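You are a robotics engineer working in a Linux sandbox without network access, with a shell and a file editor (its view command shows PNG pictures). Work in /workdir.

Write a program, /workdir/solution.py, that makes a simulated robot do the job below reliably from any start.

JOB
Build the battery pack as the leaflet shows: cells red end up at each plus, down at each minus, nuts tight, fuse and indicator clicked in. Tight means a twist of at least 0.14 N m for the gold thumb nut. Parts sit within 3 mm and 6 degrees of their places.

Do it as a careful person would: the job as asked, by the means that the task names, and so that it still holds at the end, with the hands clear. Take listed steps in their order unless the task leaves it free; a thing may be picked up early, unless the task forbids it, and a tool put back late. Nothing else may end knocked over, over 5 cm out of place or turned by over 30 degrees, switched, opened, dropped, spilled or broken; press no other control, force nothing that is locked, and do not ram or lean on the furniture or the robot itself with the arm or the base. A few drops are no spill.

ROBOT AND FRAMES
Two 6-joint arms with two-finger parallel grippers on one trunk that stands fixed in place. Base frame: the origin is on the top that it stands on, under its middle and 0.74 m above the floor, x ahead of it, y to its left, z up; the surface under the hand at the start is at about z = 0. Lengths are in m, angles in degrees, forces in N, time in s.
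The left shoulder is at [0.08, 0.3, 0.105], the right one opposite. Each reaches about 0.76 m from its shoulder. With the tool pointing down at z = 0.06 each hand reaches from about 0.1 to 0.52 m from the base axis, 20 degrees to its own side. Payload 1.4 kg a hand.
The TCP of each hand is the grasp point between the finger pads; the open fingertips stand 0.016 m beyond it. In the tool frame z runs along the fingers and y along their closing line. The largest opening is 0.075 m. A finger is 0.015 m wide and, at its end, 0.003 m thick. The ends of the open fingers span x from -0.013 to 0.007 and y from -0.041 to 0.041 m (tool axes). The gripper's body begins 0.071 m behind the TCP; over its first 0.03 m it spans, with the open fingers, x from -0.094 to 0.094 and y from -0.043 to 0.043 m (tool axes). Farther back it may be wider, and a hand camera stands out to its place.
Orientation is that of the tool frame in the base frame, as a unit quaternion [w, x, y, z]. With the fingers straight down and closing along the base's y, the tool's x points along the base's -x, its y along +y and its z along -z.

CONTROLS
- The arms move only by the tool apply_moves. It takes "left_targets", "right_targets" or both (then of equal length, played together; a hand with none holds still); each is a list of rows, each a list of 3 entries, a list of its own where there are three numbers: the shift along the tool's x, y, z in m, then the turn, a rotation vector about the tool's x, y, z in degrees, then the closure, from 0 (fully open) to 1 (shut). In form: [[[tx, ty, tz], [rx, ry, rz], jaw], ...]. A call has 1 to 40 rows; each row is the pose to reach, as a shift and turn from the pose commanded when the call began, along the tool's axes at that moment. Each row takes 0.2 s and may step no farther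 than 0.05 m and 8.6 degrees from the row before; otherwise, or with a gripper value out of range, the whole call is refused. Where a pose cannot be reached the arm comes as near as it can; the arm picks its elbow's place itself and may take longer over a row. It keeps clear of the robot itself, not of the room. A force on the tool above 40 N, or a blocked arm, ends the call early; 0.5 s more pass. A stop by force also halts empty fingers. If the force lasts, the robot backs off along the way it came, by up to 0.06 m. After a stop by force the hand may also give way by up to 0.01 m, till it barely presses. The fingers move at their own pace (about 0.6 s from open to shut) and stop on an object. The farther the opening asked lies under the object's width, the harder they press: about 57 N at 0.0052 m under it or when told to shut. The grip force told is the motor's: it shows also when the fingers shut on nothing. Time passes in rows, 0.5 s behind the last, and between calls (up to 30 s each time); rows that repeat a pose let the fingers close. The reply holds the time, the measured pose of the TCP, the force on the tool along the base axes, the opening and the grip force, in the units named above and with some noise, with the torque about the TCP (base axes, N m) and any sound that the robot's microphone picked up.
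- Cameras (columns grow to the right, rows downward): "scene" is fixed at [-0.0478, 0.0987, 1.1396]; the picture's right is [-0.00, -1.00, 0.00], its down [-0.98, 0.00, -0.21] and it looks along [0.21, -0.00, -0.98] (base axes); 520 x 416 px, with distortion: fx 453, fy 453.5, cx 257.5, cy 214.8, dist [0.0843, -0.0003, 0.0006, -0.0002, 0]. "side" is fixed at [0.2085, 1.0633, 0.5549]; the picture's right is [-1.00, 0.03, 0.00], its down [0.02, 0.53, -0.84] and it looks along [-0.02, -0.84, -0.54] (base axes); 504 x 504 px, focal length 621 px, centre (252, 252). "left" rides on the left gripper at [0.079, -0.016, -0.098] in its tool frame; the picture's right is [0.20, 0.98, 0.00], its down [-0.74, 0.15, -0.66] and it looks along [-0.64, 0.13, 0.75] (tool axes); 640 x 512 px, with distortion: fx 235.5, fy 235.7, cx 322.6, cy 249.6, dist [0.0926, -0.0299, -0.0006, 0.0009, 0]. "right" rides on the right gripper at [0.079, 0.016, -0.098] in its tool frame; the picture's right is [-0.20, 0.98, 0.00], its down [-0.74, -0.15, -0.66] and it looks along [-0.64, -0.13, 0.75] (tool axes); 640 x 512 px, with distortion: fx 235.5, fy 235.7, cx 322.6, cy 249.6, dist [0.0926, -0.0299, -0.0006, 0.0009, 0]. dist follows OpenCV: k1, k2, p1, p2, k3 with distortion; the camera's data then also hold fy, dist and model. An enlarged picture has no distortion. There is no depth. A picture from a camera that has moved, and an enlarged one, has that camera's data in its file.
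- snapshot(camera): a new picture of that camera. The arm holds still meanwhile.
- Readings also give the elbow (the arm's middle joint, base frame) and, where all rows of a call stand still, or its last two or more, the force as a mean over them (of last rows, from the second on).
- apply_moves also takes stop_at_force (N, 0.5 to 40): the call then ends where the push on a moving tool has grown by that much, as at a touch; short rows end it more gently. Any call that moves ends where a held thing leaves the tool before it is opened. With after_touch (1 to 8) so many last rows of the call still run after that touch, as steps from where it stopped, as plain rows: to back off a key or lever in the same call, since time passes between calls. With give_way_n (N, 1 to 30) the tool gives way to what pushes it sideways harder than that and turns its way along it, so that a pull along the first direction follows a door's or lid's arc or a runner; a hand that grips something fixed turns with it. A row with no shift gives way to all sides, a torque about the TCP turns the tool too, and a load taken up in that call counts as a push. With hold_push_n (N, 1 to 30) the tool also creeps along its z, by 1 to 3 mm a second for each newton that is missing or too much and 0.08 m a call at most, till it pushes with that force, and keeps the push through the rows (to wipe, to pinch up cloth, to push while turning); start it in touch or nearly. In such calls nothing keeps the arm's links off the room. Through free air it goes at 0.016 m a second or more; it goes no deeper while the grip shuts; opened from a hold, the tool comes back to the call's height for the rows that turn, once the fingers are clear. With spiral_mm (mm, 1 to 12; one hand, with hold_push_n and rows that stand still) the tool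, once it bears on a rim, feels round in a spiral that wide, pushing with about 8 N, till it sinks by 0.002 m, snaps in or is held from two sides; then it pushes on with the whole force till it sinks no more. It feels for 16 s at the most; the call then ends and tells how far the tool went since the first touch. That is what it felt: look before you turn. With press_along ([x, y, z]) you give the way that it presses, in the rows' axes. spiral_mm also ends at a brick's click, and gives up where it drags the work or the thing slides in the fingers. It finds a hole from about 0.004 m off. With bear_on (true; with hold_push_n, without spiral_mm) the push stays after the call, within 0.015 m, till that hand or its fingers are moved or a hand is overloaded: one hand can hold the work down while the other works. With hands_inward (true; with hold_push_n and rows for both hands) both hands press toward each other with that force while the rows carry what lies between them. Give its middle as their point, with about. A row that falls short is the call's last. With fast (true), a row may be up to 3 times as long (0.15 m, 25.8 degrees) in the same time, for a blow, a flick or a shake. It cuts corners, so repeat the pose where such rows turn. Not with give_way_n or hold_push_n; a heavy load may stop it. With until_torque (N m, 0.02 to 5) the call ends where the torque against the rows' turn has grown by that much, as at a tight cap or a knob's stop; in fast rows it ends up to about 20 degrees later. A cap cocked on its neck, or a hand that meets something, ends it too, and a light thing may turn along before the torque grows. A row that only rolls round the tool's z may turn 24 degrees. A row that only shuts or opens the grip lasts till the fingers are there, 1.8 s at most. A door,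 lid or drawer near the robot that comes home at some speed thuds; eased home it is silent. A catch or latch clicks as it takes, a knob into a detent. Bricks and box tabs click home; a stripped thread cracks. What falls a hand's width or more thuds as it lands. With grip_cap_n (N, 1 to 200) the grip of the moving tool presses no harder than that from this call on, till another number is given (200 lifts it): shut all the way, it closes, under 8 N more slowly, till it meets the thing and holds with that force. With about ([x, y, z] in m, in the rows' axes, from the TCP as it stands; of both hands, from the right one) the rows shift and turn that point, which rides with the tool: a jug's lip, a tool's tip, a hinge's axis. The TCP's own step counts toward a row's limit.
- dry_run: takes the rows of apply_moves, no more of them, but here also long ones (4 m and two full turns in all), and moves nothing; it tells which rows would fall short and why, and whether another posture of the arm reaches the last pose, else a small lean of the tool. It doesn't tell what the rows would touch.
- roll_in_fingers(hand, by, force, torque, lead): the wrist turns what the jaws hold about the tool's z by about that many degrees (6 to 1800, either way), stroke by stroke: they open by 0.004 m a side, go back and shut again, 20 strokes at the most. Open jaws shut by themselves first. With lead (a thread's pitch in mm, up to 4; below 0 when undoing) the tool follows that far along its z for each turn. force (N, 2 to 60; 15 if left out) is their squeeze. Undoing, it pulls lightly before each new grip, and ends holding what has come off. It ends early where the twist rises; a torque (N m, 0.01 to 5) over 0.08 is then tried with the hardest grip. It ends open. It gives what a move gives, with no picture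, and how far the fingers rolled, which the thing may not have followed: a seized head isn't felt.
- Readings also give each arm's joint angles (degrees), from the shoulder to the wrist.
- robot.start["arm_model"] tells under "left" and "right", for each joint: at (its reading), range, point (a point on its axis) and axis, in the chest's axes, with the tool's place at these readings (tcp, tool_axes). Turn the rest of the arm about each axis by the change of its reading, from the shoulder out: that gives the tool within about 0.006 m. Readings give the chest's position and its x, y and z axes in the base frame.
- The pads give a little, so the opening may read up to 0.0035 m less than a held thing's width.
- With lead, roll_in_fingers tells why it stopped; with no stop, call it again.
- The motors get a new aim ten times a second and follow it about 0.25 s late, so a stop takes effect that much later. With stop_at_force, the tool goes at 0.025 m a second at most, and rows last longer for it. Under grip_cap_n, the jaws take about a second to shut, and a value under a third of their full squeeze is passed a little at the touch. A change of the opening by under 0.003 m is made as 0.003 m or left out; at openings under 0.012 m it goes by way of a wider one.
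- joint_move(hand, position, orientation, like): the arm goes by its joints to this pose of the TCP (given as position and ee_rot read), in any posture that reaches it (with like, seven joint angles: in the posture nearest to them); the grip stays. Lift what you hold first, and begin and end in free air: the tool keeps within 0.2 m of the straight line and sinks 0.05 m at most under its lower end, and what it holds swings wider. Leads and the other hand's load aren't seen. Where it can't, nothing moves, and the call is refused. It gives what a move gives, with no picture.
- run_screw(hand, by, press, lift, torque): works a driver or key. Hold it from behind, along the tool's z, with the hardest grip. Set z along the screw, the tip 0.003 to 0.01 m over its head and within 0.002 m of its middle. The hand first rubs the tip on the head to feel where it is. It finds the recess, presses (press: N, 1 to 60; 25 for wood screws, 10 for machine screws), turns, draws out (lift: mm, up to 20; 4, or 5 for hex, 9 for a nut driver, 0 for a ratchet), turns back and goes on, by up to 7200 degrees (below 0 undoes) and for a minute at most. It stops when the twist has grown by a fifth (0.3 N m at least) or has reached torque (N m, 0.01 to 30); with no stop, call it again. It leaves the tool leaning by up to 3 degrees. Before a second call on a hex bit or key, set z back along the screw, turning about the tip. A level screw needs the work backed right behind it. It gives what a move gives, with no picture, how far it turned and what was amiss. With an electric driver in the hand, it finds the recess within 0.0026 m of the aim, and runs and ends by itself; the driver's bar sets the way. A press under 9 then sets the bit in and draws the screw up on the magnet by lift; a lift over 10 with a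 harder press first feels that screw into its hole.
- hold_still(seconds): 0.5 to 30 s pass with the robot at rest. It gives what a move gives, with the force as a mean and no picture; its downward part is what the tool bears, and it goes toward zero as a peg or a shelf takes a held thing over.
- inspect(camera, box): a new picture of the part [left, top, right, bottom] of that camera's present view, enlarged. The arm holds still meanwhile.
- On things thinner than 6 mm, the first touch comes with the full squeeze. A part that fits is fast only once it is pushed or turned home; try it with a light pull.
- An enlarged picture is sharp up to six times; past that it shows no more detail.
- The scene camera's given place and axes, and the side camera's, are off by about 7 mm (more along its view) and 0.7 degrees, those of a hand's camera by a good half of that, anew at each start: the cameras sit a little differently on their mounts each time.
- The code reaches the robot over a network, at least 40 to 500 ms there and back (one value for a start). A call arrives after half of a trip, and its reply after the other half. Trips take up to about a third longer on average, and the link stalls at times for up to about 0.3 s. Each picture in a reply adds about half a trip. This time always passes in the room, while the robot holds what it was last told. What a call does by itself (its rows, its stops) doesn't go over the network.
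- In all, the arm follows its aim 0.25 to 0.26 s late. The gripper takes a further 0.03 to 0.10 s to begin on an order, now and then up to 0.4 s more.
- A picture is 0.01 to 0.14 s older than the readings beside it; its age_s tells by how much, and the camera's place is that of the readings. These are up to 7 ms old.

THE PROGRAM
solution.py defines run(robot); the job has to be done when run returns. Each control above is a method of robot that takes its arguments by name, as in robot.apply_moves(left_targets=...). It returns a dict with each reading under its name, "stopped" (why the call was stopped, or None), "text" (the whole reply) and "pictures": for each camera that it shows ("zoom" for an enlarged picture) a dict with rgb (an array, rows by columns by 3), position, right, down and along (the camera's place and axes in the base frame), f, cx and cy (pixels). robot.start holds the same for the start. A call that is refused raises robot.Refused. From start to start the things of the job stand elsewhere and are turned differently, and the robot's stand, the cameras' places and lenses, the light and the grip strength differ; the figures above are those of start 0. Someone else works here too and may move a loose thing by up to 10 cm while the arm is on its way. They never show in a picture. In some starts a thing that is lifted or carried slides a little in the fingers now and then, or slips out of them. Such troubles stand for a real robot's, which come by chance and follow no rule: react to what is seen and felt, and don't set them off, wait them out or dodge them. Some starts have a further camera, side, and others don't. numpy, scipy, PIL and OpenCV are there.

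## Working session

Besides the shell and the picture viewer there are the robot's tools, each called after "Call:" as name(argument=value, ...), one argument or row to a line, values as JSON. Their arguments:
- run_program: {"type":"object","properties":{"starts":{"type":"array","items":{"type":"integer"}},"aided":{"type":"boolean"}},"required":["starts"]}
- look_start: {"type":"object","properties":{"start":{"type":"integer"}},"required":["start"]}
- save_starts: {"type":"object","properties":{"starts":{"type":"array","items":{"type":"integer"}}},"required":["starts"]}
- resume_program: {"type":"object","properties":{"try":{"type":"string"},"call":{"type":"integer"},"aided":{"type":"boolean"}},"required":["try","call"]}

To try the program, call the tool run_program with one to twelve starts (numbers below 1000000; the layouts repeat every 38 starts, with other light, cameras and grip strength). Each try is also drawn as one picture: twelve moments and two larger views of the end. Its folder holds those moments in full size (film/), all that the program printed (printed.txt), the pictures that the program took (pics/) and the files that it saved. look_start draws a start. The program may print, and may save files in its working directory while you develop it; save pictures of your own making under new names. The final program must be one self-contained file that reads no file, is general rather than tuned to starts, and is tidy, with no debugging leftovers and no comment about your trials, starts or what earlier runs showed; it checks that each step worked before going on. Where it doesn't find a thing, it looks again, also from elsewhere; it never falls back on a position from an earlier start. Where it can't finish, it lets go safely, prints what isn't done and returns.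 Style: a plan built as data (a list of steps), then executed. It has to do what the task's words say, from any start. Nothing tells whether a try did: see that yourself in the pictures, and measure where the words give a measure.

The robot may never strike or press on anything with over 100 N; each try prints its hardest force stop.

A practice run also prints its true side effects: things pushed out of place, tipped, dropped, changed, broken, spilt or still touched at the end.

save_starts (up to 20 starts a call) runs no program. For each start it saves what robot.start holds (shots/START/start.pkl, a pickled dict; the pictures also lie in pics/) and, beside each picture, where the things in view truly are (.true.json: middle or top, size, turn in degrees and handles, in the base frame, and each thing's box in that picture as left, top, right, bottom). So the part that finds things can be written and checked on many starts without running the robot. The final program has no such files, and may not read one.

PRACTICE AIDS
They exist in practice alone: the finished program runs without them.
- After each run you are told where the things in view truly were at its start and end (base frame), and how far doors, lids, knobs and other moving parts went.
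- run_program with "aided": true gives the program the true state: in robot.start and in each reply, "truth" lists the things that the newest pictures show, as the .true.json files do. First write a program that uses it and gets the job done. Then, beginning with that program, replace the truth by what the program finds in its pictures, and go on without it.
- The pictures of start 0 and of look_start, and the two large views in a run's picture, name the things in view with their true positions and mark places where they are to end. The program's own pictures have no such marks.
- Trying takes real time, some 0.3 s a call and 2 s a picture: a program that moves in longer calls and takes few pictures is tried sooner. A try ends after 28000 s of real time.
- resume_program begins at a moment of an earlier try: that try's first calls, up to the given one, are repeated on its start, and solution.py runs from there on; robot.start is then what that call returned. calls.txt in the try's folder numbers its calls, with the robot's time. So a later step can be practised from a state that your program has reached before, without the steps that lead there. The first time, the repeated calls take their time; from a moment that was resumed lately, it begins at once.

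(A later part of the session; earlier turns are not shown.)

```bash
cd /workdir; cat src/a_geom.py src/b_sight.py
```

```text
import math

import cv2
import numpy as np
from scipy.spatial.transform import Rotation

# ---------------------------------------------------------------- geometry

MM = 0.001
X, Y, Z = np.eye(3)
DOWN = np.diag([-1.0, 1.0, -1.0])


def unit(v):
    v = np.asarray(v, float)
    return v / np.linalg.norm(v)


def rms(values):
    return float(np.sqrt(np.mean(np.square(values))))


def rot(axis, deg):
    """The turn about an axis by one angle, or by each of many."""
    x, y, z = unit(axis)
    K = np.array([[0, -z, y], [z, 0, -x], [-y, x, 0]])
    a = np.radians(np.asarray(deg, float))[..., None, None]
    return np.eye(3) + np.sin(a) * K + (1 - np.cos(a)) * (K @ K)


def rot_of(vec):
    return cv2.Rodrigues(np.array(vec, float))[0]


def vec_of(R):
    return Rotation.from_matrix(R).as_rotvec()


def pose(p=(0, 0, 0), R=np.eye(3)):
    p, R = np.asarray(p, float), np.asarray(R, float)
    T = np.zeros(np.broadcast_shapes(p.shape[:-1], R.shape[:-2]) + (4, 4))
    T[..., :3, :3], T[..., :3, 3], T[..., 3, 3] = R, p, 1
    return T


def spin(axis, deg):
    return pose(R=rot(axis, deg))


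def inv(T):
    R = np.swapaxes(T[..., :3, :3], -1, -2)
    return pose(-(R @ T[..., :3, 3:])[..., 0], R)


def carry(T, points):
    return np.asarray(points, float) @ T[:3, :3].T + T[:3, 3]


def shifted(T, d):
    return pose(T[..., :3, 3] + d, T[..., :3, :3])


def nudge(T, step):
    """A pose shifted and turned in its own frame."""
    return T @ pose(step[:3], rot_of(step[3:]))


def offset(A, B):
    """The nudge that takes A to B."""
    D = inv(A) @ B
    return np.r_[D[:3, 3], vec_of(D[:3, :3])]


def blend(A, B, s):
    return nudge(A, s * offset(A, B))


def gap(A, B):
    """Distance (m) and angle (degrees) between two poses."""
    cos = (np.trace(A[:3, :3].T @ B[:3, :3]) - 1) / 2
    return float(np.linalg.norm(A[:3, 3] - B[:3, 3])), math.degrees(math.acos(min(1, max(-1, cos))))


def angle(a, b):
    return math.degrees(math.acos(min(1, max(-1, float(unit(a) @ unit(b))))))


def wrap(deg):
    return (deg + 180) % 360 - 180


def yaw_of(T):
    return math.degrees(math.atan2(T[1, 0], T[0, 0]))


def flat(x, y, z, yaw):
    return pose((x, y, z), rot(Z, yaw))


def adjoint(T):
    """Turns a nudge in the frame T into the same nudge in T's parent frame."""
    R, (x, y, z) = T[:3, :3], T[:3, 3]
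    A = np.zeros((6, 6))
    A[:3, :3] = A[3:, 3:] = R
    A[:3, 3:] = np.array([[0, -z, y], [z, 0, -x], [-y, x, 0]]) @ R
    return A


def spread_of(shift, turn, R=np.eye(3)):
    """A covariance from likely shifts (mm) and turns (degrees), for a thing turned by R from their axes."""
    A = adjoint(pose(R=R.T))
    return A @ np.diag(np.r_[np.broadcast_to(shift, 3) * MM, np.radians(np.broadcast_to(turn, 3))] ** 2) @ A.T


# -------------------------------------------------------------- kinematics

class Chain:
    """One arm's six joints (degrees), measured out from the robot's arm model."""

    def __init__(self, model, chest):
        keep = [0, 1, 3, 4, 5, 6]
        points = np.array(model["point"], float)[keep]
        axes = np.array([unit(model["axis"][j]) for j in keep])
        tcp = np.array(model["tcp"], float)
        self.limits = np.array(model["range"], float)[keep]
        square = [0, 0, 90, 90, 90, 0]
        for j, k in enumerate(keep):
            R = rot(axes[j], square[j] - model["at"][k])
            points[j + 1:] = points[j] + (points[j + 1:] - points[j]) @ R.T
            axes[j + 1:] = axes[j + 1:] @ R.T
            tcp = points[j] + R @ (tcp - points[j])
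        points, tcp = points + chest, tcp + chest
        self.foot = np.r_[points[0, :2], 0]
        self.sense = np.sign([axes[0, 2], axes[4, 0], axes[5, 2]])
        self.shoulder = np.array([points[1, 0] - points[0, 0], points[1, 2]])
        fore = points[3] - points[2]
        self.lengths = np.array([points[2, 2] - points[1, 2], math.hypot(fore[0], fore[2]),
                                 points[3, 2] - points[4, 2]])
        self.crook = math.degrees(math.atan2(fore[0], fore[2])) - 90
        self.wrist = np.array([tcp[0] - points[5, 0], 0, tcp[2] - points[4, 2]])

    def links(self, q):
        """The shoulder, elbow, wrist and wrist centre, and the tool's pose."""
        q = np.asarray(q, float)
        swing = rot(Z, self.sense[0] * q[..., 0])
        pitch = np.cumsum(q[..., 1:4], -1)
        a = np.radians(pitch + [0, self.crook, 0])
        steps = self.lengths[:, None] * np.stack([np.sin(a), np.cos(a)], -1)
        plane = self.shoulder + np.cumsum(np.concatenate([0 * steps[..., :1, :], steps], -2), -2)
        joints = plane[..., :1] * swing[..., None, :, 0] + plane[..., 1:] * Z + self.foot
        R = (swing @ rot(Y, pitch[..., 2] - 180) @ rot(X, self.sense[1] * (q[..., 4] - 90))
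             @ rot(Z, self.sense[2] * q[..., 5]))
        return joints, pose(joints[..., 3, :] + R @ self.wrist, R @ DOWN)

    def tool(self, q):
        return self.links(q)[1]

    def solve(self, T):
        """The elbow-up joint angles for tool poses, whatever the limits (too far gives a wild elbow)."""
        R = T[..., :3, :3] @ DOWN
        centre = T[..., :3, 3] - R @ self.wrist - self.foot
        swing = np.degrees(np.arctan2(centre[..., 1], centre[..., 0]))
        M = rot(Z, -swing) @ R
        pitch = (np.degrees(np.arctan2(M[..., 0, 2], M[..., 2, 2])) + 250) % 360 - 70
        side = -np.degrees(np.arcsin(np.clip(M[..., 1, 2], -1, 1)))
        roll = np.degrees(np.arctan2(M[..., 1, 0], M[..., 1, 1]))
        upper, fore, neck = self.lengths
        r = np.hypot(centre[..., 0], centre[..., 1]) - neck * np.sin(np.radians(pitch)) - self.shoulder[0]
        h = centre[..., 2] - neck * np.cos(np.radians(pitch)) - self.shoulder[1]
        cos = (r * r + h * h - upper ** 2 - fore ** 2) / (2 * upper * fore)
        bend = np.arccos(np.clip(cos, -1, 1))
        lift = np.degrees(np.arctan2(r, h) - np.arctan2(fore * np.sin(bend), upper + fore * np.cos(bend)))
        elbow = np.degrees(bend) - self.crook
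        return np.stack([self.sense[0] * swing, lift, np.where(cos < 0.97, elbow, -90), pitch - lift - elbow,
                         90 + self.sense[1] * side, self.sense[2] * roll], -1)

    def room(self, q):
        """Degrees to the nearest joint limit (below zero: beyond it); a straight wrist counts as one."""
        room = np.minimum(q - self.limits[:, 0], self.limits[:, 1] - q)
        return (room - [0, 0, 0, 0, 12, 0]).min(-1)

    def loads(self, q):
        """Roughly the torques (N m) that the arm's weight puts on its joints."""
        joints, T = self.links(q)
        swing = rot(Z, self.sense[0] * q[..., 0])
        hand = T[..., :3, 3] + T[..., :3, :3] @ [-0.02, 0, -0.09]
        out = lambda p: ((p - self.foot) * swing[..., 0]).sum(-1)
        r = [out(joints[..., k, :]) for k in range(4)] + [out(hand)]
        moment = np.cross(hand - joints[..., 3, :], -9.0 * Z)
        side_axis = (swing @ rot(Y, q[..., 1:4].sum(-1) - 180))[..., 0] * self.sense[1]
        wrist = 4.0 * (r[3] - r[2]) + 9.0 * (r[4] - r[2])
        elbow = wrist + 22.0 * (r[2] - r[1])
        return np.stack([0 * wrist, elbow + 34.0 * (r[1] - r[0]), elbow, wrist, (moment * side_axis).sum(-1),
                         -(moment * T[..., :3, 2]).sum(-1) * self.sense[2]], -1)
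import copy
import math

import cv2
import numpy as np
from scipy.linalg import block_diag
from scipy.spatial import ConvexHull

from a_geom import *

# ------------------------------------------------------------------- sight

# What rises from outside an outline to inside it: weights for log red, green and blue, and its full value.
CUES = {"red": (1.3, -1.3, 0, 1.3), "teal": (-1.4, 1.4, 0, 1.1), "yellow": (0.6, 0.6, -1.2, 1.5),
        "gold": (1.6, 0.4, -2.0, 1.6), "orange": (1.1, 0, -1.1, 0.9), "blue": (-1.1, 0, 1.1, 0.9),
        "green": (-3.0, 3.0, 0, 9), "hole": (-0.6, -0.6, 1.2, 1.5), "dark": (-0.9, -0.9, -0.9, 99),
        "bright": (0.9, 0.9, 0.9, 99), "any": (0, 0, 0, 0), "none": (0, 0, 0, 0)}
GLARE = math.log(218 + 12)
EDGE_TRUST = 0.3
EDGE_SWELL = 0.6


class View:
    """A picture with its camera."""

    def __init__(self, picture):
        self.rgb = picture["rgb"]
        axes = np.array([picture["right"], picture["down"], picture["along"]], float).T
        u, _, vt = np.linalg.svd(axes)
        self.told = pose(picture["position"], u @ vt)
        self.pose = self.told
        self.f = np.array([picture["f"], picture.get("fy", picture["f"])], float)
        self.c = np.array([picture["cx"], picture["cy"]], float)
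        self.dist = np.array(picture.get("dist", np.zeros(5)), float)
        self.size = np.array(self.rgb.shape[1::-1])
        self.smooth = cv2.GaussianBlur(self.rgb.astype(np.float32), (0, 0), 0.8)

    def pixels(self, points):
        """Pixels of points given in the camera's frame."""
        x = points[:, :2] / np.maximum(points[:, 2:], 1e-3)
        if self.dist.any():
            r2 = np.minimum((x * x).sum(1, keepdims=True), 3.0)
            x = x * (1 + self.dist[0] * r2 + self.dist[1] * r2 * r2)
        return x * self.f + self.c

    def project(self, points):
        return self.pixels(carry(inv(self.pose), np.atleast_2d(points)))

    def rays(self, uv):
        """Directions in the base frame through pixels."""
        seen = (np.atleast_2d(np.asarray(uv, float)) - self.c) / self.f
        x = seen
        for _ in range(8 if self.dist.any() else 0):
            r2 = np.minimum((x * x).sum(1, keepdims=True), 3.0)
            x = seen / (1 + self.dist[0] * r2 + self.dist[1] * r2 * r2)
        return np.c_[x, np.ones(len(x))] @ self.pose[:3, :3].T

    def at_height(self, uv, z):
        d = self.rays(uv)
        return self.pose[:3, 3] + d * ((z - self.pose[2, 3]) / np.minimum(d[:, 2:], -1e-3))

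    def within(self, uv, margin=0):
        return ((uv >= margin) & (uv <= self.size - 1 - margin)).all(-1)

    def around(self, uv, reach):
        """The part of the view within so many pixels of a pixel."""
        (left, top), (right, bottom) = np.clip([uv - reach, uv + reach], 0, self.size).astype(int)
        part = copy.copy(self)
        part.smooth, part.c = self.smooth[top:bottom, left:right], self.c - [left, top]
        part.size = np.array([right - left, bottom - top])
        return part

    def covered(self, shapes):
        """The pixels that shapes cover; each comes with its pose and a margin."""
        mask = np.zeros(self.size[::-1], np.uint8)
        for shape, T, grow in shapes:
            for solid in shape.solids:
                local = carry(inv(self.pose) @ T, solid.corners)
                if local[:, 2].min() > 0.02:
                    hull = cv2.convexHull(np.clip(self.pixels(local), -9999, 9999).astype(np.int32))
                    cv2.fillConvexPoly(mask, hull, 1)
                    cv2.polylines(mask, [hull], True, 1, int(2 * grow * self.f[0] / local[:, 2].mean()) + 1)
        return mask > 0


class Solid:
    """A convex piece of a thing, given by its corners in mm."""

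    def __init__(self, corners, cue):
        self.corners = np.asarray(corners, float) * MM
        self.cue = cue
        self.hull = ConvexHull(self.corners)
        self.planes = np.unique(self.hull.equations.round(7), axis=0)
        self.middle = (self.corners.min(0) + self.corners.max(0)) / 2
        self.half = self.corners.max(0) - self.middle
        self.radius = np.linalg.norm(self.corners - self.middle, axis=1).max()

    def distance(self, points, far):
        """How far points are outside it, at the least; exact enough up to far."""
        d = np.linalg.norm(np.maximum(np.abs(points - self.middle) - self.half, 0), axis=1)
        near = d < far
        if near.any():
            faces = (points[near] @ self.planes[:, :3].T + self.planes[:, 3]).max(1)
            d[near] = np.where(d[near] > 0, np.maximum(d[near], faces), faces)
        return d

    def skin(self, spacing):
        """Points all over its surface, its corners first."""
        points = [self.corners]
        for a, b, c in self.corners[self.hull.simplices]:
            n = math.ceil(2 * max(np.linalg.norm(b - a), np.linalg.norm(c - a)) / spacing)
            i, j = np.triu_indices(n + 1)
            points.append(a + np.outer(i / n, b - a) + np.outer(1 - j / n, c - a))
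        points = np.vstack(points)
        cells = np.rint((points - self.middle) / (self.half / np.ceil(self.half / spacing)))
        return points[np.unique(cells, axis=0, return_index=True)[1]]

    def crossing(self, eye, points, grow=0.0):
        """Which rays from the eye through the points meet it, and where first (1: at the point)."""
        d = points - eye
        to = self.middle - eye
        near = to @ to - (d @ to) ** 2 / (d * d).sum(1) < (self.radius + abs(grow)) ** 2
        hit, first = np.zeros(len(d), bool), np.full(len(d), np.inf)
        if near.any():
            slope = d[near] @ self.planes[:, :3].T
            t = (grow - self.planes[:, 3] - self.planes[:, :3] @ eye) / np.where(slope == 0, 1e-12, slope)
            enter = np.where(slope < 0, t, -np.inf).max(1)
            leave = np.where(slope >= 0, t, np.inf).min(1)
            hit[near] = (enter < leave) & (leave > 0)
            first[near] = enter
        return hit, first


class Mark:
    """A flat outline on a thing (mm, anticlockwise from outside), maybe seen through a window."""

    def __init__(self, outline, cue, window=None):
        self.outline = np.asarray(outline, float) * MM
        self.cue = cue
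        self.window = None if window is None else np.asarray(window, float) * MM
        spokes = self.outline - self.outline.mean(0)
        self.normal = unit(np.cross(spokes, np.roll(spokes, -1, 0)).sum(0))


class Shape:
    def __init__(self, solids, marks=()):
        self.solids, self.marks = list(solids), list(marks)
        self.corners = np.vstack([s.corners for s in self.solids])
        self.middle = (self.corners.min(0) + self.corners.max(0)) / 2
        self.half = self.corners.max(0) - self.middle
        self.radius = float(np.linalg.norm(self.half))

    def distance(self, points, far):
        d = np.full(len(points), far)
        near = (np.abs(points - self.middle) < self.half + far).all(1)
        if near.any():
            d[near] = np.min([solid.distance(points[near], far) for solid in self.solids], 0)
        return d


def ring(x, y, z, r, n=24, phase=0.0):
    a = np.radians(phase) + np.arange(n) * 2 * math.pi / n
    return np.c_[x + r * np.cos(a), y + r * np.sin(a), np.full(n, float(z))]


def oblong(x, y, z, length, width, round_by=0.0):
    signs = ((1, 1), (-1, 1), (-1, -1), (1, -1))
    steps = (0, 30, 60, 90) if round_by else (0,)
    return np.array([[x + i * (length / 2 - round_by) + round_by * math.cos(math.radians(90 * k + a)),
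                      y + j * (width / 2 - round_by) + round_by * math.sin(math.radians(90 * k + a)), z]
                     for k, (i, j) in enumerate(signs) for a in steps])


def block(x, y, z0, z1, length, width, cue, round_by=0.0, bevel=0.0):
    layers = [(z0 + bevel, 0), (z1 - bevel, 0)] + ([(z0, bevel), (z1, bevel)] if bevel else [])
    return Solid(np.vstack([oblong(x, y, z, length - 2 * b, width - 2 * b, max(round_by - b, 0))
                            for z, b in layers]), cue)


def turned(x, y, profile, cue, n=24, phase=0.0):
    return Solid(np.vstack([ring(x, y, z, r, n, phase) for z, r in profile]), cue)


def along_outline(loop, uv, spacing):
    """Points at even spacing in the picture round a closed loop, and the loop's direction there."""
    step = np.roll(loop, -1, 0) - loop
    length = np.linalg.norm(np.roll(uv, -1, 0) - uv, axis=1)
    ends = np.cumsum(length)
    count = int(min(max(ends[-1] / spacing, 8), 400))
    s = (np.arange(count) + 0.5) * ends[-1] / count
    k = np.minimum(np.searchsorted(ends, s), len(loop) - 1)
    part = 1 - (ends[k] - s) / np.maximum(length[k], 1e-9)
    return loop[k] + step[k] * part[:, None], step[k]


def seen_through(eye, points, loop):
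    """Which rays from the eye through the points pass inside a convex loop."""
    sides = np.cross(loop - eye, np.roll(loop, -1, 0) - eye)
    side = (points - eye) @ sides.T
    return (side > 0).all(1) | (side < 0).all(1)


def outlines(view, shape, T, others=(), spacing=5.0):
    """The shape's visible outline points at the pose T (camera frame).

    Gives the points (shape's frame), the outward normals in the picture and the cues."""
    eye = inv(T)[:3, 3]
    found = []

    def add(loop, cue, own=None, through=None, depth=None):
        uv = view.pixels(carry(T, loop))
        p, d = along_outline(loop, uv, spacing)
        if through is not None:
            keep = seen_through(eye, p, through)
            p, d = p[keep], d[keep]
        area = np.sum(uv[:, 0] * np.roll(uv[:, 1], -1) - uv[:, 1] * np.roll(uv[:, 0], -1))
        near = np.ones(len(p)) if depth is None else (depth[0] - eye) @ depth[1] / ((p - eye) @ depth[1])
        found.append((p, d * np.sign(area), [cue] * len(p), np.full(len(p), -1 if own is None else own), near))

    for k, solid in enumerate(shape.solids):
        local = carry(T, solid.corners)
        if solid.cue != "none" and local[:, 2].min() > 0.01:
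            flat_uv = (local[:, :2] / local[:, 2:]).astype(np.float32)
            add(solid.corners[cv2.convexHull(flat_uv * 1000, returnPoints=False)[:, 0]], solid.cue, own=k)
    for mark in shape.marks:
        if unit(eye - mark.outline[0]) @ mark.normal > 0.15 and carry(T, mark.outline)[:, 2].min() > 0.01:
            if mark.window is None:
                add(mark.outline, mark.cue)
            else:
                add(mark.outline, mark.cue, through=mark.window, depth=(mark.window[0], mark.normal))
                add(mark.window, mark.cue, through=mark.outline)
    if not found:
        return np.zeros((0, 3)), np.zeros((0, 2)), np.array([], str)
    p, d, cue, own, near = (np.concatenate([f[i] for f in found]) for i in range(5))
    local = carry(T, p)
    keep = view.within(view.pixels(local), 3)
    reach = np.linalg.norm(p - eye, axis=1)
    for k, solid in enumerate(shape.solids):
        hit, first = solid.crossing(eye, p)
        hidden = hit & (first < near - np.where(own < 0, 0.003, 0.0003) / reach)
        keep &= (own == k) | ~(hidden | (hit & (own >= 0) & (cue == solid.cue)))
    for other, where, grow in others:
        back = inv(where)
        there = carry(back, local)
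        for solid in other.solids:
            hit, first = solid.crossing(back[:3, 3], there, grow)
            keep &= ~(hit & (first < near + grow / reach))
    p, d, cue, local = p[keep], d[keep], cue[keep], local[keep]
    ahead = local + d @ T[:3, :3].T * (1e-4 / np.linalg.norm(d, axis=1, keepdims=True))
    t = view.pixels(ahead) - view.pixels(local)
    t /= np.maximum(np.linalg.norm(t, axis=1, keepdims=True), 1e-9)
    return p, np.c_[t[:, 1], -t[:, 0]], cue


def cue_match(inner, outer, cue):
    """How well the log colours on both sides of outline points (first axis) suit their cues."""
    kinds = np.array([CUES[c] for c in cue], np.float32)
    full = kinds[:, 3:]
    shiny = (np.asarray(cue) == "gold")[:, None]
    inside, outside = (np.clip(np.einsum("nkc,nc->nk", log, kinds[:, :3])
                               + shiny * 10 * np.maximum(log[..., 0] - GLARE, 0), -full, full) for log in (inner, outer))
    match, plain = inside - outside, ~kinds.any(1)
    match[plain] = np.linalg.norm((inner - outer)[plain], axis=2) * 1.5
    return match / 0.5


def sample(image, uv):
    uv = uv.astype(np.float32)
    return cv2.remap(image, uv[..., 0], uv[..., 1], cv2.INTER_LINEAR, borderMode=cv2.BORDER_REPLICATE)


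def edges_along(view, uv, normal, cue, reach):
    """The strengths and exact places of the right kind of edges, pixel by pixel along each normal."""
    colour = sample(view.smooth, uv[:, None] + normal[:, None] * np.arange(-reach - 4, reach + 5)[None, :, None])
    slope = np.linalg.norm(colour[:, 4:-2] - colour[:, 2:-4], axis=2)
    log = np.log(colour + 12)
    left, mid, right = slope[:, :-2], slope[:, 1:-1], slope[:, 2:]
    peak = (mid >= left) & (mid > right)
    strength = np.clip(cue_match(log[:, 2:-6], log[:, 6:-2], cue), 0, 1) * mid / (mid + 8) * peak
    return strength, np.arange(-reach, reach + 1) + 0.5 * (right - left) / np.maximum(2 * mid - left - right, 1e-6) * peak


def picture_slopes(view, T, p):
    """The pixels of a shape's points, and how they move as the shape is nudged."""
    local = carry(T, p)
    uv = view.pixels(local)
    by_shift = np.stack([view.pixels(local + 1e-5 * e) - uv for e in T[:3, :3].T], 2) / 1e-5
    return uv, np.concatenate([by_shift, np.cross(p[:, None], by_shift)], 2)


class Fit:
    """A shape's pose in a camera's frame, what the picture tells of it, and how well it matched."""

    def __init__(self, T, information=np.zeros((6, 6)), pull=np.zeros(6), score=0.0, count=0):
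        self.T, self.information, self.pull, self.score, self.count = T, information, pull, score, count


class Fitter:
    """Lays a shape's outlines on a picture's edges, from a guess with the covariance spread."""

    def __init__(self, view, shape, guess, spread, others=()):
        self.view, self.shape, self.guess, self.spread, self.others = view, shape, guess, spread, others
        self.prior = np.linalg.inv(spread)
        self.rng = np.random.default_rng(0)

    def scatter(self, T, scale, count):
        """Random nudges of the pose T, how well each suits the picture, and how each moves the outline's pixels."""
        view = self.view
        p, normal, cue = outlines(view, self.shape, T, self.others, spacing=6)
        if len(p) < 8:
            return np.zeros((1, 6)), np.zeros(1), np.zeros((1, 1, 2))
        thin = slice(None, None, 1 + len(p) // 160)
        p, normal, cue = p[thin], normal[thin], cue[thin]
        uv, slopes = picture_slopes(view, T, p)
        trials = self.rng.standard_normal((count, 6)) @ np.linalg.cholesky(self.spread).T * scale
        trials[0] = 0
        at = np.swapaxes(slopes @ trials.T, 1, 2)
        depth = float(np.clip(rms(at) / 3, 2.0, math.sqrt(max(np.linalg.eigvalsh(np.cov(uv.T))[0], 16)) / 2))
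        shrink = depth / 2
        small = cv2.resize(view.smooth, None, fx=1 / shrink, fy=1 / shrink, interpolation=cv2.INTER_AREA)
        log = np.log(small + 12)
        inner, outer = (sample(log, (at + (uv + side * depth * normal)[:, None] + 0.5) / shrink - 0.5)
                        for side in (-1, 1))
        total = trials + offset(self.guess, T)
        return trials, np.tanh(cue_match(inner, outer, cue)).mean(0) - 0.003 * ((total @ self.prior) * total).sum(1), at

    def search(self, T, scale, count, keep=1):
        """The best of many random poses round T, and how many pixels they were spread over."""
        trials, merit, at = self.scatter(T, scale, count)
        best, loose = [], rms(at)
        for k in np.argsort(-merit)[:60]:
            if len(best) < keep and merit[k] > 0.7 * merit.max() and all(rms(at[:, k] - at[:, j]) > 0.6 * loose for j in best):
                best.append(k)
        return [nudge(T, trials[k]) for k in best or [0]], loose

    def polish(self, T, widths):
        prior = block_diag(self.prior, EDGE_SWELL ** -2)
        swell = 0.0
        for width in widths:
            p, normal, cue = outlines(self.view, self.shape, T, self.others)
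            if len(p) < 10:
                return Fit(self.guess)
            uv, slopes = picture_slopes(self.view, T, p)
            J = np.c_[np.einsum("ni,nij->nj", normal, slopes), np.ones(len(p))]
            strength, place = edges_along(self.view, uv, normal, cue, int(3 * width) + 1)
            step, rows, behind = np.r_[np.zeros(6), swell], np.arange(len(p)), np.r_[offset(self.guess, T), 0]
            for _ in range(4):
                like = strength * np.exp(-0.5 * ((place - (J @ step)[:, None]) / width) ** 2)
                best = like.argmax(1)
                weight = like[rows, best]
                information = (J.T * weight) @ J * EDGE_TRUST
                pull = (J.T * weight) @ place[rows, best] * EDGE_TRUST
                step = np.linalg.solve(information + prior, pull - prior @ behind)
            T, swell = nudge(T, step[:6]), step[6]
        share = information[:6, 6] / (information[6, 6] + prior[6, 6])
        return Fit(T, information[:6, :6] - np.outer(share, information[:6, 6]), (pull - information @ step)[:6],
                   float(np.minimum(weight / 0.5, 1).mean()), len(p))

    def fit(self):
        starts, loose = self.search(self.guess, 1.3, 1500, keep=3)
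        fits = []
        for T in starts if loose > 2.5 else [self.guess]:
            scale, left = 1.3, loose
            while left > 6:
                scale, left = scale * 0.45, left * 0.45
                T = self.search(T, scale, 500)[0][0]
            fits.append(self.polish(T, np.geomspace(np.clip(loose / 2, 3, 14), 1.2, 3 if loose < 6 else 7)))
            if fits[-1].score > 0.9:
                break
        return max(fits, key=lambda fit: fit.score)


def fit_shape(view, shape, guess, spread, others=()):
    return Fitter(view, shape, guess, spread, others).fit()
```

```bash
cd /workdir; cat src/c_parts.py src/d_belief.py src/e_arm.py
```

```text
from functools import lru_cache

from b_sight import *

# ------------------------------------------------------ the parts (mm)

POCKETS = [-57.5, -34.5, -11.5, 11.5, 34.5, 57.5]
STUDS = [-82.0, 82.0]
PLATE_TOP, POCKET_RIM, POST_TOP, STUD_TOP = 8.0, 22.0, 48.0, 92.0
CELL_LENGTH, BRIDGE_HEIGHT = 65.0, 10.0
FUSE_X, FUSE_PINS, INDICATOR_X, INDICATOR_PLUG = -36.0, 7.0, 30.0, 6.0
FULL_OPENING = 0.075


def at(x, y, z, R=np.eye(3)):
    return pose(np.array([x, y, z]) * MM, R)


def plus_sign(x, y, z, length, width):
    a, b = length / 2, width / 2
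    return [[x + i, y + j, z] for i, j in ((a, b), (b, b), (b, a), (-b, a), (-b, b), (-a, b),
                                           (-a, -b), (-b, -b), (-b, -a), (b, -a), (b, -b), (a, -b))]


class Grip:
    """A way to hold a part: the tool's pose in the part's frame, and the width between the pads."""

    def __init__(self, T, width, depth, cost=0.0):
        self.T, self.width, self.depth, self.cost = T, width, depth, cost


def pinch(point, yaw, tilt, width, cost=0.0, depth=8.0):
    """The grip at a point of a part, with the fingertips so deep beyond it."""
    return Grip(at(*point, rot(Z, yaw) @ rot(Y, tilt) @ DOWN) @ at(0, 0, depth - 16), width * MM, depth * MM, cost)


class Kind:
    """A sort of thing: its shape, the turns that leave it the same, how it can be held and how it can lie."""

    def __init__(self, name, shape, same_after=360, grips=(), lying=((X, 0),)):
        self.name, self.shape, self.grips = name, shape, list(grips)
        self.round = same_after < 90
        self.twins = spin(Z, np.arange(0, 360, same_after))
        self.skin = np.vstack([solid.skin(0.006) for solid in shape.solids]) if grips else None
        self.rests = []
        for axis, deg in lying:
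            R = rot(axis, deg)
            self.rests.append(pose(-np.r_[(R @ shape.middle)[:2], (shape.corners @ R[2]).min()], R))


def base_kind():
    solids = [block(0, 0, 2.1, PLATE_TOP - 0.1, 196, 68, "dark", 5, 0.7),
              block(0, 0, PLATE_TOP, POCKET_RIM, 139.8, 27.7, "any"),
              block(-88, -22, PLATE_TOP, 17.8, 15.7, 15.7, "red", 1.5, 0.5)]
    for x in STUDS:
        solids += [turned(x, 0, [(PLATE_TOP, 6), (POST_TOP, 6)], "gold", 6),
                   turned(x, 0, [(POST_TOP, 3), (STUD_TOP - 2, 3), (STUD_TOP, 1.9)], "any", 16)]
    mouths = [ring(x, 0, POCKET_RIM, 10.6) for x in POCKETS]
    marks = [Mark(mouth, "dark") for mouth in mouths]
    marks += [Mark(ring(x, 0, PLATE_TOP + 0.1, 5), "bright", mouth) for x, mouth in zip(POCKETS, mouths)]
    marks += [Mark(plus_sign(x, -24, PLATE_TOP, 12.4, 3.15), "red") for x in POCKETS[::2]]
    marks += [Mark(oblong(x, -24, PLATE_TOP, 12.4, 3.2), "bright") for x in POCKETS[1::2]]
    return Kind("base", Shape(solids, marks + [Mark(ring(-88, -22, 17.9, 3.5), "bright")]))


def cell_kind():
    shape = Shape([turned(0, 0, [(0, 8.2), (0.8, 9), (52, 9)], "teal", 32),
                   turned(0, 0, [(52, 9.03), (64.2, 9.03), (CELL_LENGTH, 8.2)], "red", 32)],
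                  [Mark(ring(0, 0, CELL_LENGTH, 3.95), "any")])
    grips = [pinch((0, 0, z), 0, axial + tilt, 18, abs(tilt) / 30)
             for z, axial in ((57.5, 0), (7.5, 180)) for tilt in (0, 15, -15, 30, -30, 45, -45)]
    grips += [pinch((0, 0, 32.5), 0, tilt, 18, 0.5 + abs(abs(tilt) - 90) / 60)
              for tilt in (90, -90, 60, -60, 120, -120)]
    return Kind("cell", shape, 15, grips, [(X, 0), (X, 180), (X, 90)])


def bar_grips(yaws, tilts):
    return [pinch((x, 0, 5.5), yaw, tilt, 30, abs(x) / 50 + abs(90 - abs(90 - abs(tilt))) / 30, 4.0 - 2.5 * abs(math.sin(math.radians(tilt))))
            for x in (0, -25, 25, -45, 45, -72, 72) for yaw in yaws for tilt in tilts]


BAR_TILTS = (0, 15, -15, 30, -30, 45, -45, 60)


def spacer_kind():
    holes = [(x, 9.85) for x in POCKETS] + [(x, 3.9) for x in STUDS]
    marks = [Mark(ring(x, 0, 0, r), "hole", ring(x, 0, 7.3, r)) for x, r in holes]
    return Kind("spacer", Shape([block(0, 0, 0, 8, 184, 30, "yellow", 4.2, 0.5)], marks), 180, bar_grips([0], BAR_TILTS))


def bridge_kind():
    top = BRIDGE_HEIGHT
    solids = [block(0, 0, 0, top, 184, 30, "any", 4, 0.4), block(-64, 0, 0, top + 0.1, 15.7, 30.1, "red")]
    marks = [Mark(ring(x, 0, top - 0.8, 3.6), "dark") for x in STUDS]
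    marks += [Mark(oblong(FUSE_X + dx, 0, top - 0.8, 6.4, 2.1), "dark") for dx in (-6, 6)]
    marks += [Mark(oblong(INDICATOR_X, 5, top - 0.8, 12.4, 5.3), "dark")]
    grips = bar_grips([0, 180], BAR_TILTS + (180, 150, -150))
    return Kind("bridge", Shape(solids, marks), 360, grips, [(X, 0), (X, 180)])


def nut_kind():
    shape = Shape([turned(0, 0, [(4.5, 10.26), (13, 10.26)], "gold"), turned(0, 0, [(0, 6.5), (4.5, 6.5)], "gold")],
                  [Mark(ring(0, 0, 13, 4.0), "dark")])
    grips = [pinch((0, 0, 8.5), 0, axial + tilt, 20.8, abs(tilt) / 15, 5 - abs(tilt) / 15)
             for axial in (0, 180) for tilt in (0, 10, -10, 20, -20, 30, -30, 45, -45)]
    grips += [pinch((0, 0, 8.5), 0, tilt, 20.8, 4, 2) for tilt in (65, -65, 90, -90, 115, -115)]
    return Kind("nut", shape, 15, grips, [(X, 0), (X, 180), (X, 90), (X, 50)])


def fuse_kind():
    solids = [block(0, 0, FUSE_PINS, 21.5, 23.8, 8.4, "orange"), block(0, 0, 21.5, 24, 25.6, 9.5, "orange")]
    solids += [Solid(np.vstack([oblong(x, 0, FUSE_PINS, 5, 1.8), oblong(x, 0, 0.8, 5, 1.8), oblong(x, 0, 0, 3.4, 0.9)]),
                     "any") for x in (-6, 6)]
    grips = [pinch((0, 0, 15), 90, sign * tilt, 24.5, abs(tilt) / 45, 6 if tilt < 30 else -0.5 if sign < 0 else 0.5)
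             for tilt in (0, 20, 40, 47, 55, 62, 70, 80, 90, 100, 112, 125) for sign in (1, -1) if tilt or sign > 0]
    return Kind("fuse", Shape(solids), 180, grips, [(X, 88), (Y, 90), (X, 180)])


def indicator_kind():
    plug = Solid(np.vstack([oblong(0, 5, INDICATOR_PLUG, 12, 4.9), oblong(0, 5, 0.8, 12, 4.9), oblong(0, 5, 0, 11, 4)]), "dark")
    solids = [block(0, 0, INDICATOR_PLUG + 0.2, 20, 36, 21.9, "blue", 2, 0.6), plug]
    marks = [Mark(oblong(0, 2.2, 20.2, 30, 13), "dark"), Mark(ring(12, -7.4, 20.6, 2.0), "bright")]
    grips = [pinch((0, 0, 14), yaw, tilt, 36, abs(90 - abs(90 - abs(tilt))) / 30, 5 - 3 * abs(math.sin(math.radians(tilt))))
             for yaw in (90, -90) for tilt in (0, 15, -15, 30, -30, 45, -45, 60, -60, 90, -90, 135, -135, 180)]
    return Kind("indicator", Shape(solids, marks), 360, grips, [(X, 23), (X, 180), (X, 90), (X, -90)])


def leaflet_kind():
    def patch(left, right, low, high, cue):
        return Mark(on_leaflet(oblong((left + right) / 2, (low + high) / 2, 0, right - left, high - low)), cue)

    sheet = patch(-210, 210, 0, 297, "any")
    stand = Solid(np.vstack([sheet.outline / MM, [[-210, 200, 0], [210, 200, 0]]]), "none")
    return Kind("leaflet", Shape([stand], [sheet, patch(8, 193, 12.7, 76, "dark"), patch(111, 146, 33.1, 54.3, "any"),
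                                           patch(54, 78.5, 38.6, 49.3, "orange"), patch(34, 47, 30, 59, "red")]))


def on_leaflet(points):
    """Points on the leaflet's sloping sheet, from their places across it and up it."""
    return np.asarray(points, float) @ rot(X, 58.5).T


LEAFLET = leaflet_kind()
TRAY = Kind("cell tray", Shape([block(0, 0, 0, 16, 144, 88, "none", 3)], [Mark(oblong(0, 0, 16, 144, 88, 3), "bright")]), 180)
HOLDER = Kind("fuse holder", Shape([block(0, 0, 0, 10, 96, 32, "dark", 2)]), 180)
REST = Kind("rest", Shape([block(0, 0, 0, 6, 132, 104, "none")] + [block(x, 0, 0, 16, 16, 104, "none") for x in (-58, 58)]), 180)
BASE, CELL, SPACER, BRIDGE = base_kind(), cell_kind(), spacer_kind(), bridge_kind()
NUT, FUSE, INDICATOR = nut_kind(), fuse_kind(), indicator_kind()

# A finger's cross-sections: z, its far x, its near x, its thickness.
FINGER = [(16.4, -4.5, 6.5, 3.1), (-10, -30, 6.5, 6.85), (-42, -56, 7, 18.4), (-62, -90, 8, 26)]
CAMERA_MOUNTS = {"left": at(78.65, -16.25, -97.55, rot_of(np.radians([-34.37, -27.96, 74.69]))),
                 "right": at(78.6, 16.3, -98.45, rot_of(np.radians([-29.50, -36.25, 96.79])))}


@lru_cache(maxsize=None)
def hand_shape(side, opening):
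    """The gripper in its tool frame for an opening in mm: fingertips first, then finger blades, then the rest."""
    def section(sign, z, far, near, thick):
        y = opening / 2 + 0.035 * (16 - max(z, -42))
        return [[far, sign * y, z], [near, sign * y, z], [near, sign * (y + thick), z], [far + thick, sign * (y + thick), z]]

    solids = [Solid(section(sign, *upper) + section(sign, *lower), "dark" if k < 2 else "none")
              for k, (upper, lower) in enumerate(zip(FINGER, FINGER[1:])) for sign in (-1, 1)]
    y = CAMERA_MOUNTS[side][1, 3] / MM
    return Shape(solids + [block(-44, 0, -90, -62, 104, max(86, opening + 52), "none"),
                           turned(-44, 0, [(-170, 32), (-90, 32)], "none", 12), block(-82, 0, -112, -88, 28, 40, "none"),
                           block(80, y, -118, -92, 26, 26, "none"), block(28, y / 2, -128, -106, 84, 30, "none")])


@lru_cache(maxsize=None)
def hand_skin(side, opening):
    """Points on the gripper, and the room that each should be given."""
    sizes = [(3.5, 0.0)] * 2 + [(7, 1.5)] * 2 + [(13, 5.0)] * 7
    skins = [(solid.skin(spacing * MM), room * MM) for solid, (spacing, room) in zip(hand_shape(side, opening).solids, sizes)]
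    return np.vstack([p for p, _ in skins]), np.concatenate([np.full(len(p), room) for p, room in skins])
from c_parts import *

# ------------------------------------------- what is known, and how well

class Frame:
    """A pose, and how each unknown of the belief nudges it."""

    def __init__(self, T, J):
        self.T, self.J = T, J

    def __matmul__(self, other):
        return Frame(self.T @ other.T, adjoint(inv(other.T)) @ self.J + other.J)

    def inverse(self):
        return Frame(inv(self.T), -adjoint(self.T) @ self.J)


class Belief:
    """One Kalman filter over the arms' faults and the poses of cameras and things."""

    def __init__(self):
        self.P = np.zeros((0, 0))
        self.members = []

    def join(self, member, spread):
        first = len(self.P)
        self.P = block_diag(self.P, spread)
        self.members.append(member)
        return slice(first, len(self.P))

    def spread(self, frame):
        return frame.J @ self.P @ frame.J.T

    def fade(self, place, kept, fresh):
        self.P[place] *= kept
        self.P[:, place] *= kept
        self.P[place, place] += fresh

    def surprise(self, frame, fit):
        """How many standard deviations a fit would drag the belief."""
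        S = self.spread(frame)
        y = np.linalg.solve(np.eye(6) + fit.information @ S, fit.pull - fit.information @ offset(fit.T, frame.T))
        return math.sqrt(max(y @ S @ y, 0))

    def learn(self, relation, fit):
        """Take in a fit of the frame that relation() gives."""
        total = np.zeros(len(self.P))
        for _ in range(3):
            frame = relation()
            PJ = self.P @ frame.J.T
            gain = PJ @ np.linalg.inv(np.eye(6) + fit.information @ frame.J @ PJ)
            step = gain @ (fit.pull - fit.information @ (offset(fit.T, frame.T) - frame.J @ total)) - total
            for member in self.members:
                member.correct(step[member.place])
            total += step
        self.P -= gain @ fit.information @ PJ.T
        self.P = (self.P + self.P.T) / 2


class Body:
    """Something with an uncertain pose, on the table or riding on a parent."""

    def __init__(self, belief, T, spread, parent=None):
        self.belief, self.T, self.parent = belief, T, parent
        self.place = belief.join(self, spread)

    @property
    def pose(self):
        return self.T if self.parent is None else self.parent.pose @ self.T

    def frame(self):
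        J = np.zeros((6, len(self.belief.P)))
        J[:, self.place] = np.eye(6)
        return Frame(self.T, J) if self.parent is None else self.parent.frame() @ Frame(self.T, J)

    def correct(self, step):
        self.T = nudge(self.T, step)

    def loosen(self, spread):
        self.belief.fade(self.place, 1.0, spread)

    def reset(self, T, spread, parent=None):
        self.T, self.parent = T, parent
        self.belief.fade(self.place, 0.0, spread)

    def attach(self, parent):
        """Ride on another parent from now on, keeping what is known."""
        own = self.frame() if parent is None else parent.frame().inverse() @ self.frame()
        A = np.eye(len(self.belief.P))
        A[self.place] = own.J
        self.belief.P = A @ self.belief.P @ A.T
        self.T, self.parent = own.T, parent


class Thing(Body):
    """A thing on the bench; step is the step of the plan by which it was fitted, if it is."""

    def __init__(self, belief, kind, T, spread, parent=None):
        super().__init__(belief, T, spread, parent)
        self.kind, self.shape = kind, kind.shape
        self.step, self.examined = None, False


class Linkage:
    """Where an arm's tool truly is, for what its motors read."""

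    MOUNT, ZERO, SAG, PLAY, TIP, SLACK = (slice(k, k + 6) for k in range(0, 36, 6))
    SLACK_SPREAD = spread_of(0.35, 0.1)
    PLAY_WIDTH = 0.16

    def __init__(self, belief, chain):
        self.belief, self.chain = belief, chain
        self.faults = np.zeros(36)
        self.faults[self.SAG] = [0, 0.02, 0.02, 0.4, 0.4, 0.2]
        self.faults[self.PLAY][0] = 0.15
        joints = np.r_[2, 1.5, 2, 2.5, 2, 2, 0, 0.06, 0.08, 0.4, 0.4, 0.4, 0.08, 0.04, 0.04, 0.06, 0.08, 0.1]
        self.place = belief.join(self, block_diag(spread_of((12, 12, 8), 1.0), np.diag(joints ** 2),
                                                  spread_of(2.0, 0.4), self.SLACK_SPREAD))
        self.q, self.lag = None, np.zeros(6)

    def correct(self, step):
        self.faults += step

    def moved_to(self, q):
        """Follow a new reading: the gears' play trails the motion, and what no fault explains changes with it."""
        if self.q is not None:
            self.lag = np.clip(self.lag + (q - self.q) / self.PLAY_WIDTH, -1, 1)
            way = np.abs(q - self.q).max()
            kept = math.exp(-way / 40 - min(way, 0.3) / 6)
            self.faults[self.SLACK] *= kept
            self.belief.fade(slice(self.place.stop - 6, self.place.stop), kept, (1 - kept ** 2) * self.SLACK_SPREAD)
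        self.q = q

    def ends(self, faults):
        """The true poses of the arm's foot and of the tool on its flange."""
        def step(v):
            return pose(v[..., :3], Rotation.from_rotvec(v[..., 3:]).as_matrix())

        foot = pose(self.chain.foot)
        return foot @ step(faults[..., self.MOUNT]) @ inv(foot), step(faults[..., self.TIP] + faults[..., self.SLACK])

    def bend(self, q, faults, lag):
        return faults[..., self.ZERO] + faults[..., self.SAG] * self.chain.loads(q) - faults[..., self.PLAY] * lag

    def posture(self, q, faults=None):
        """The true joint places and tool pose for readings."""
        faults = self.faults if faults is None else faults
        mount, tip = self.ends(faults)
        joints, T = self.chain.links(q + self.bend(q, faults, self.lag))
        return joints @ np.swapaxes(mount[..., :3, :3], -1, -2) + mount[..., None, :3, 3], mount @ T @ tip

    def readings_for(self, T):
        """The readings at which the tool is truly at the poses T."""
        mount, tip = self.ends(self.faults)
        true = self.chain.solve(inv(mount) @ T @ inv(tip))
        q = true - self.bend(true - self.faults[self.ZERO], self.faults, self.lag)
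        q = true - self.bend(q, self.faults, self.lag)
        lag = np.where(np.abs(q - self.q) > 0.04, np.sign(q - self.q), self.lag)
        return q + self.faults[self.PLAY] * (lag - self.lag)

    @property
    def pose(self):
        return self.posture(self.q)[1]

    def frame(self):
        T = self.pose
        D = inv(T) @ self.posture(self.q, self.faults + 1e-6 * np.eye(36))[1]
        J = np.zeros((6, len(self.belief.P)))
        J[:, self.place] = np.c_[D[:, :3, 3], D[:, 2, 1], D[:, 0, 2], D[:, 1, 0]].T / 1e-6
        return Frame(T, J)
from d_belief import *

# -------------------------------------------------------------------- arms

ROW_SHIFT, ROW_TURN, ROWS_PER_CALL = 0.045, 8.2, 40
LINK_RADII = [0.042, 0.036, 0.034]
STIFFNESS = np.array([80, 80, 80, 10, 10, 10])


class Trouble(Exception):
    """A step did not go as it should."""


class Arm(Linkage):
    limbs_at = limbs_shape = None

    def __init__(self, robot, belief, side):
        start = robot.start
        super().__init__(belief, Chain(start["arm_model"][side], np.array(start["chest position"])))
        self.robot, self.side = robot, side
        self.camera = Body(belief, CAMERA_MOUNTS[side], spread_of(4.0, 0.45), self)
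        self.held, self.grip = None, None
        self.trim = np.zeros(6)
        self.read(start)
        self.aim, self.aim_known = self.chain.tool(self.q), False
        self.jaw = float(np.clip(1 - self.width / FULL_OPENING, 0, 1))

    def read(self, reply):
        w, x, y, z = reply[self.side + "_ee_rot"]
        T = pose(reply[self.side + "_position"], Rotation.from_quat([x, y, z, w]).as_matrix())
        self.moved_to(self.chain.solve(T))
        self.width = reply[self.side + "_gripper_width"]
        self.force = np.array(reply[self.side + "_force"], float)
        self.torque = np.array(reply[self.side + "_torque"], float)
        self.reply = reply

    @property
    def opening(self):
        return int(round(self.width / MM))

    def limbs(self):
        """The upper arm, forearm and wrist as a shape in the base frame."""
        if self.limbs_at is not self.q:
            joints = self.posture(self.q)[0]
            ball = np.vstack([ring(0, 0, 0, 1, 6), ring(0, 0, 0.8, 0.6, 3), ring(0, 0, -0.8, 0.6, 3, 60)])
            self.limbs_at, self.limbs_shape = self.q, Shape(
                Solid(np.vstack([a + r * ball, b + r * ball]) / MM, "none") for a, b, r in zip(joints, joints[1:], LINK_RADII))
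        return self.limbs_shape

    def rows(self, aims):
        back = inv(self.aim)
        return [[D[:3, 3].tolist(), np.degrees(vec_of(D[:3, :3])).tolist(), self.jaw] for D in (back @ T for T in aims)]

    def follow(self, aims, **options):
        """Command the motors through poses, one a row."""
        aims = list(aims)
        while aims:
            count = 1
            while count < min(len(aims), ROWS_PER_CALL) and gap(self.aim, aims[count])[1] < 150:
                count += 1
            reply = self.robot.apply_moves(**{self.side + "_targets": self.rows(aims[:count])}, **options)
            self.read(reply)
            self.aim, aims = aims[count - 1], aims[count:]
            short = [text for key, text in reply.items() if "out of reach" in key]
            if reply["stopped"] or short:
                self.aim, self.aim_known = self.chain.tool(self.q + self.trim), False
                raise Trouble(f"the {self.side} arm was stopped: {reply['stopped'] or short[0]}")

    def take_aim(self):
        """In free air: make sure of the pose that the motors aim at."""
        if not self.aim_known:
            limits = self.chain.limits
            q = np.clip(self.q, limits[:, 0] + 1, limits[:, 1] - 1)
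            T = self.chain.tool(q)
            x, y, z, w = Rotation.from_matrix(T[:3, :3]).as_quat()
            self.read(self.robot.joint_move(hand=self.side, position=T[:3, 3].tolist(), orientation=[w, x, y, z],
                                            like=self.reply[self.side + "_joint angles"]))
            self.aim, self.aim_known, self.trim = T, True, np.zeros(6)

    def aim_for(self, T):
        limits = self.chain.limits
        return self.chain.tool(np.clip(self.readings_for(T) + self.trim, limits[:, 0] + 0.3, limits[:, 1] - 0.3))

    def line(self, aim, step):
        far, turn = gap(self.aim, aim)
        count = max(math.ceil(far / step), math.ceil(turn / min(ROW_TURN, 400 * step + 1)), 1)
        return [blend(self.aim, aim, (k + 1) / count) for k in range(count)]

    def glide(self, T, step=0.012):
        """Move the tool straight to the true pose T, by that step a row."""
        self.follow(self.line(self.aim_for(T), step))

    def miss(self, T, points):
        """How far points that ride with the tool are from where they would be at T, mostly sideways."""
        return float(np.linalg.norm((carry(self.pose, points) - carry(T, points)) * [1, 1, 0.6], axis=1).max())

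    def settle(self, T, points=((0, 0, 0.01),), within=0.0005, tries=5):
        """Lean on the joints' friction till the tool is at T."""
        for _ in range(tries):
            if self.miss(T, points) < within:
                break
            self.trim = np.clip(self.trim + 0.8 * (self.readings_for(T) - self.q), -2.5, 2.5)
            self.glide(T)
        return self.miss(T, points)

    def steer(self, here, T):
        """Go on to T, making up for how far the tool is from where it should be now."""
        self.trim = np.clip(self.trim + 0.7 * (self.readings_for(here) - self.q), -2.5, 2.5)
        self.glide(T, 0.003)

    def bear_down(self, T, point, force):
        """Aim the soft joints so far beyond the pose T that a point of the tool presses straight down with a force."""
        places = self.chain.tool(np.vstack([self.q, self.q + 1e-3 * np.eye(6)]))[:, :3] @ np.r_[point, 1]
        torques = (places[1:] - places[0]) / math.radians(1e-3) @ (-force * Z)
        aim = self.chain.tool(self.readings_for(T) + np.degrees(torques / STIFFNESS))
        self.follow(self.line(aim, 0.004) + [aim])

    def set_jaws(self, opening, **options):
        self.jaw = float(np.clip(1 - opening / FULL_OPENING, 0, 1))
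        self.follow([self.aim], **options)

    def rest(self, seconds=0.5):
        self.read(self.robot.hold_still(seconds=seconds))
```

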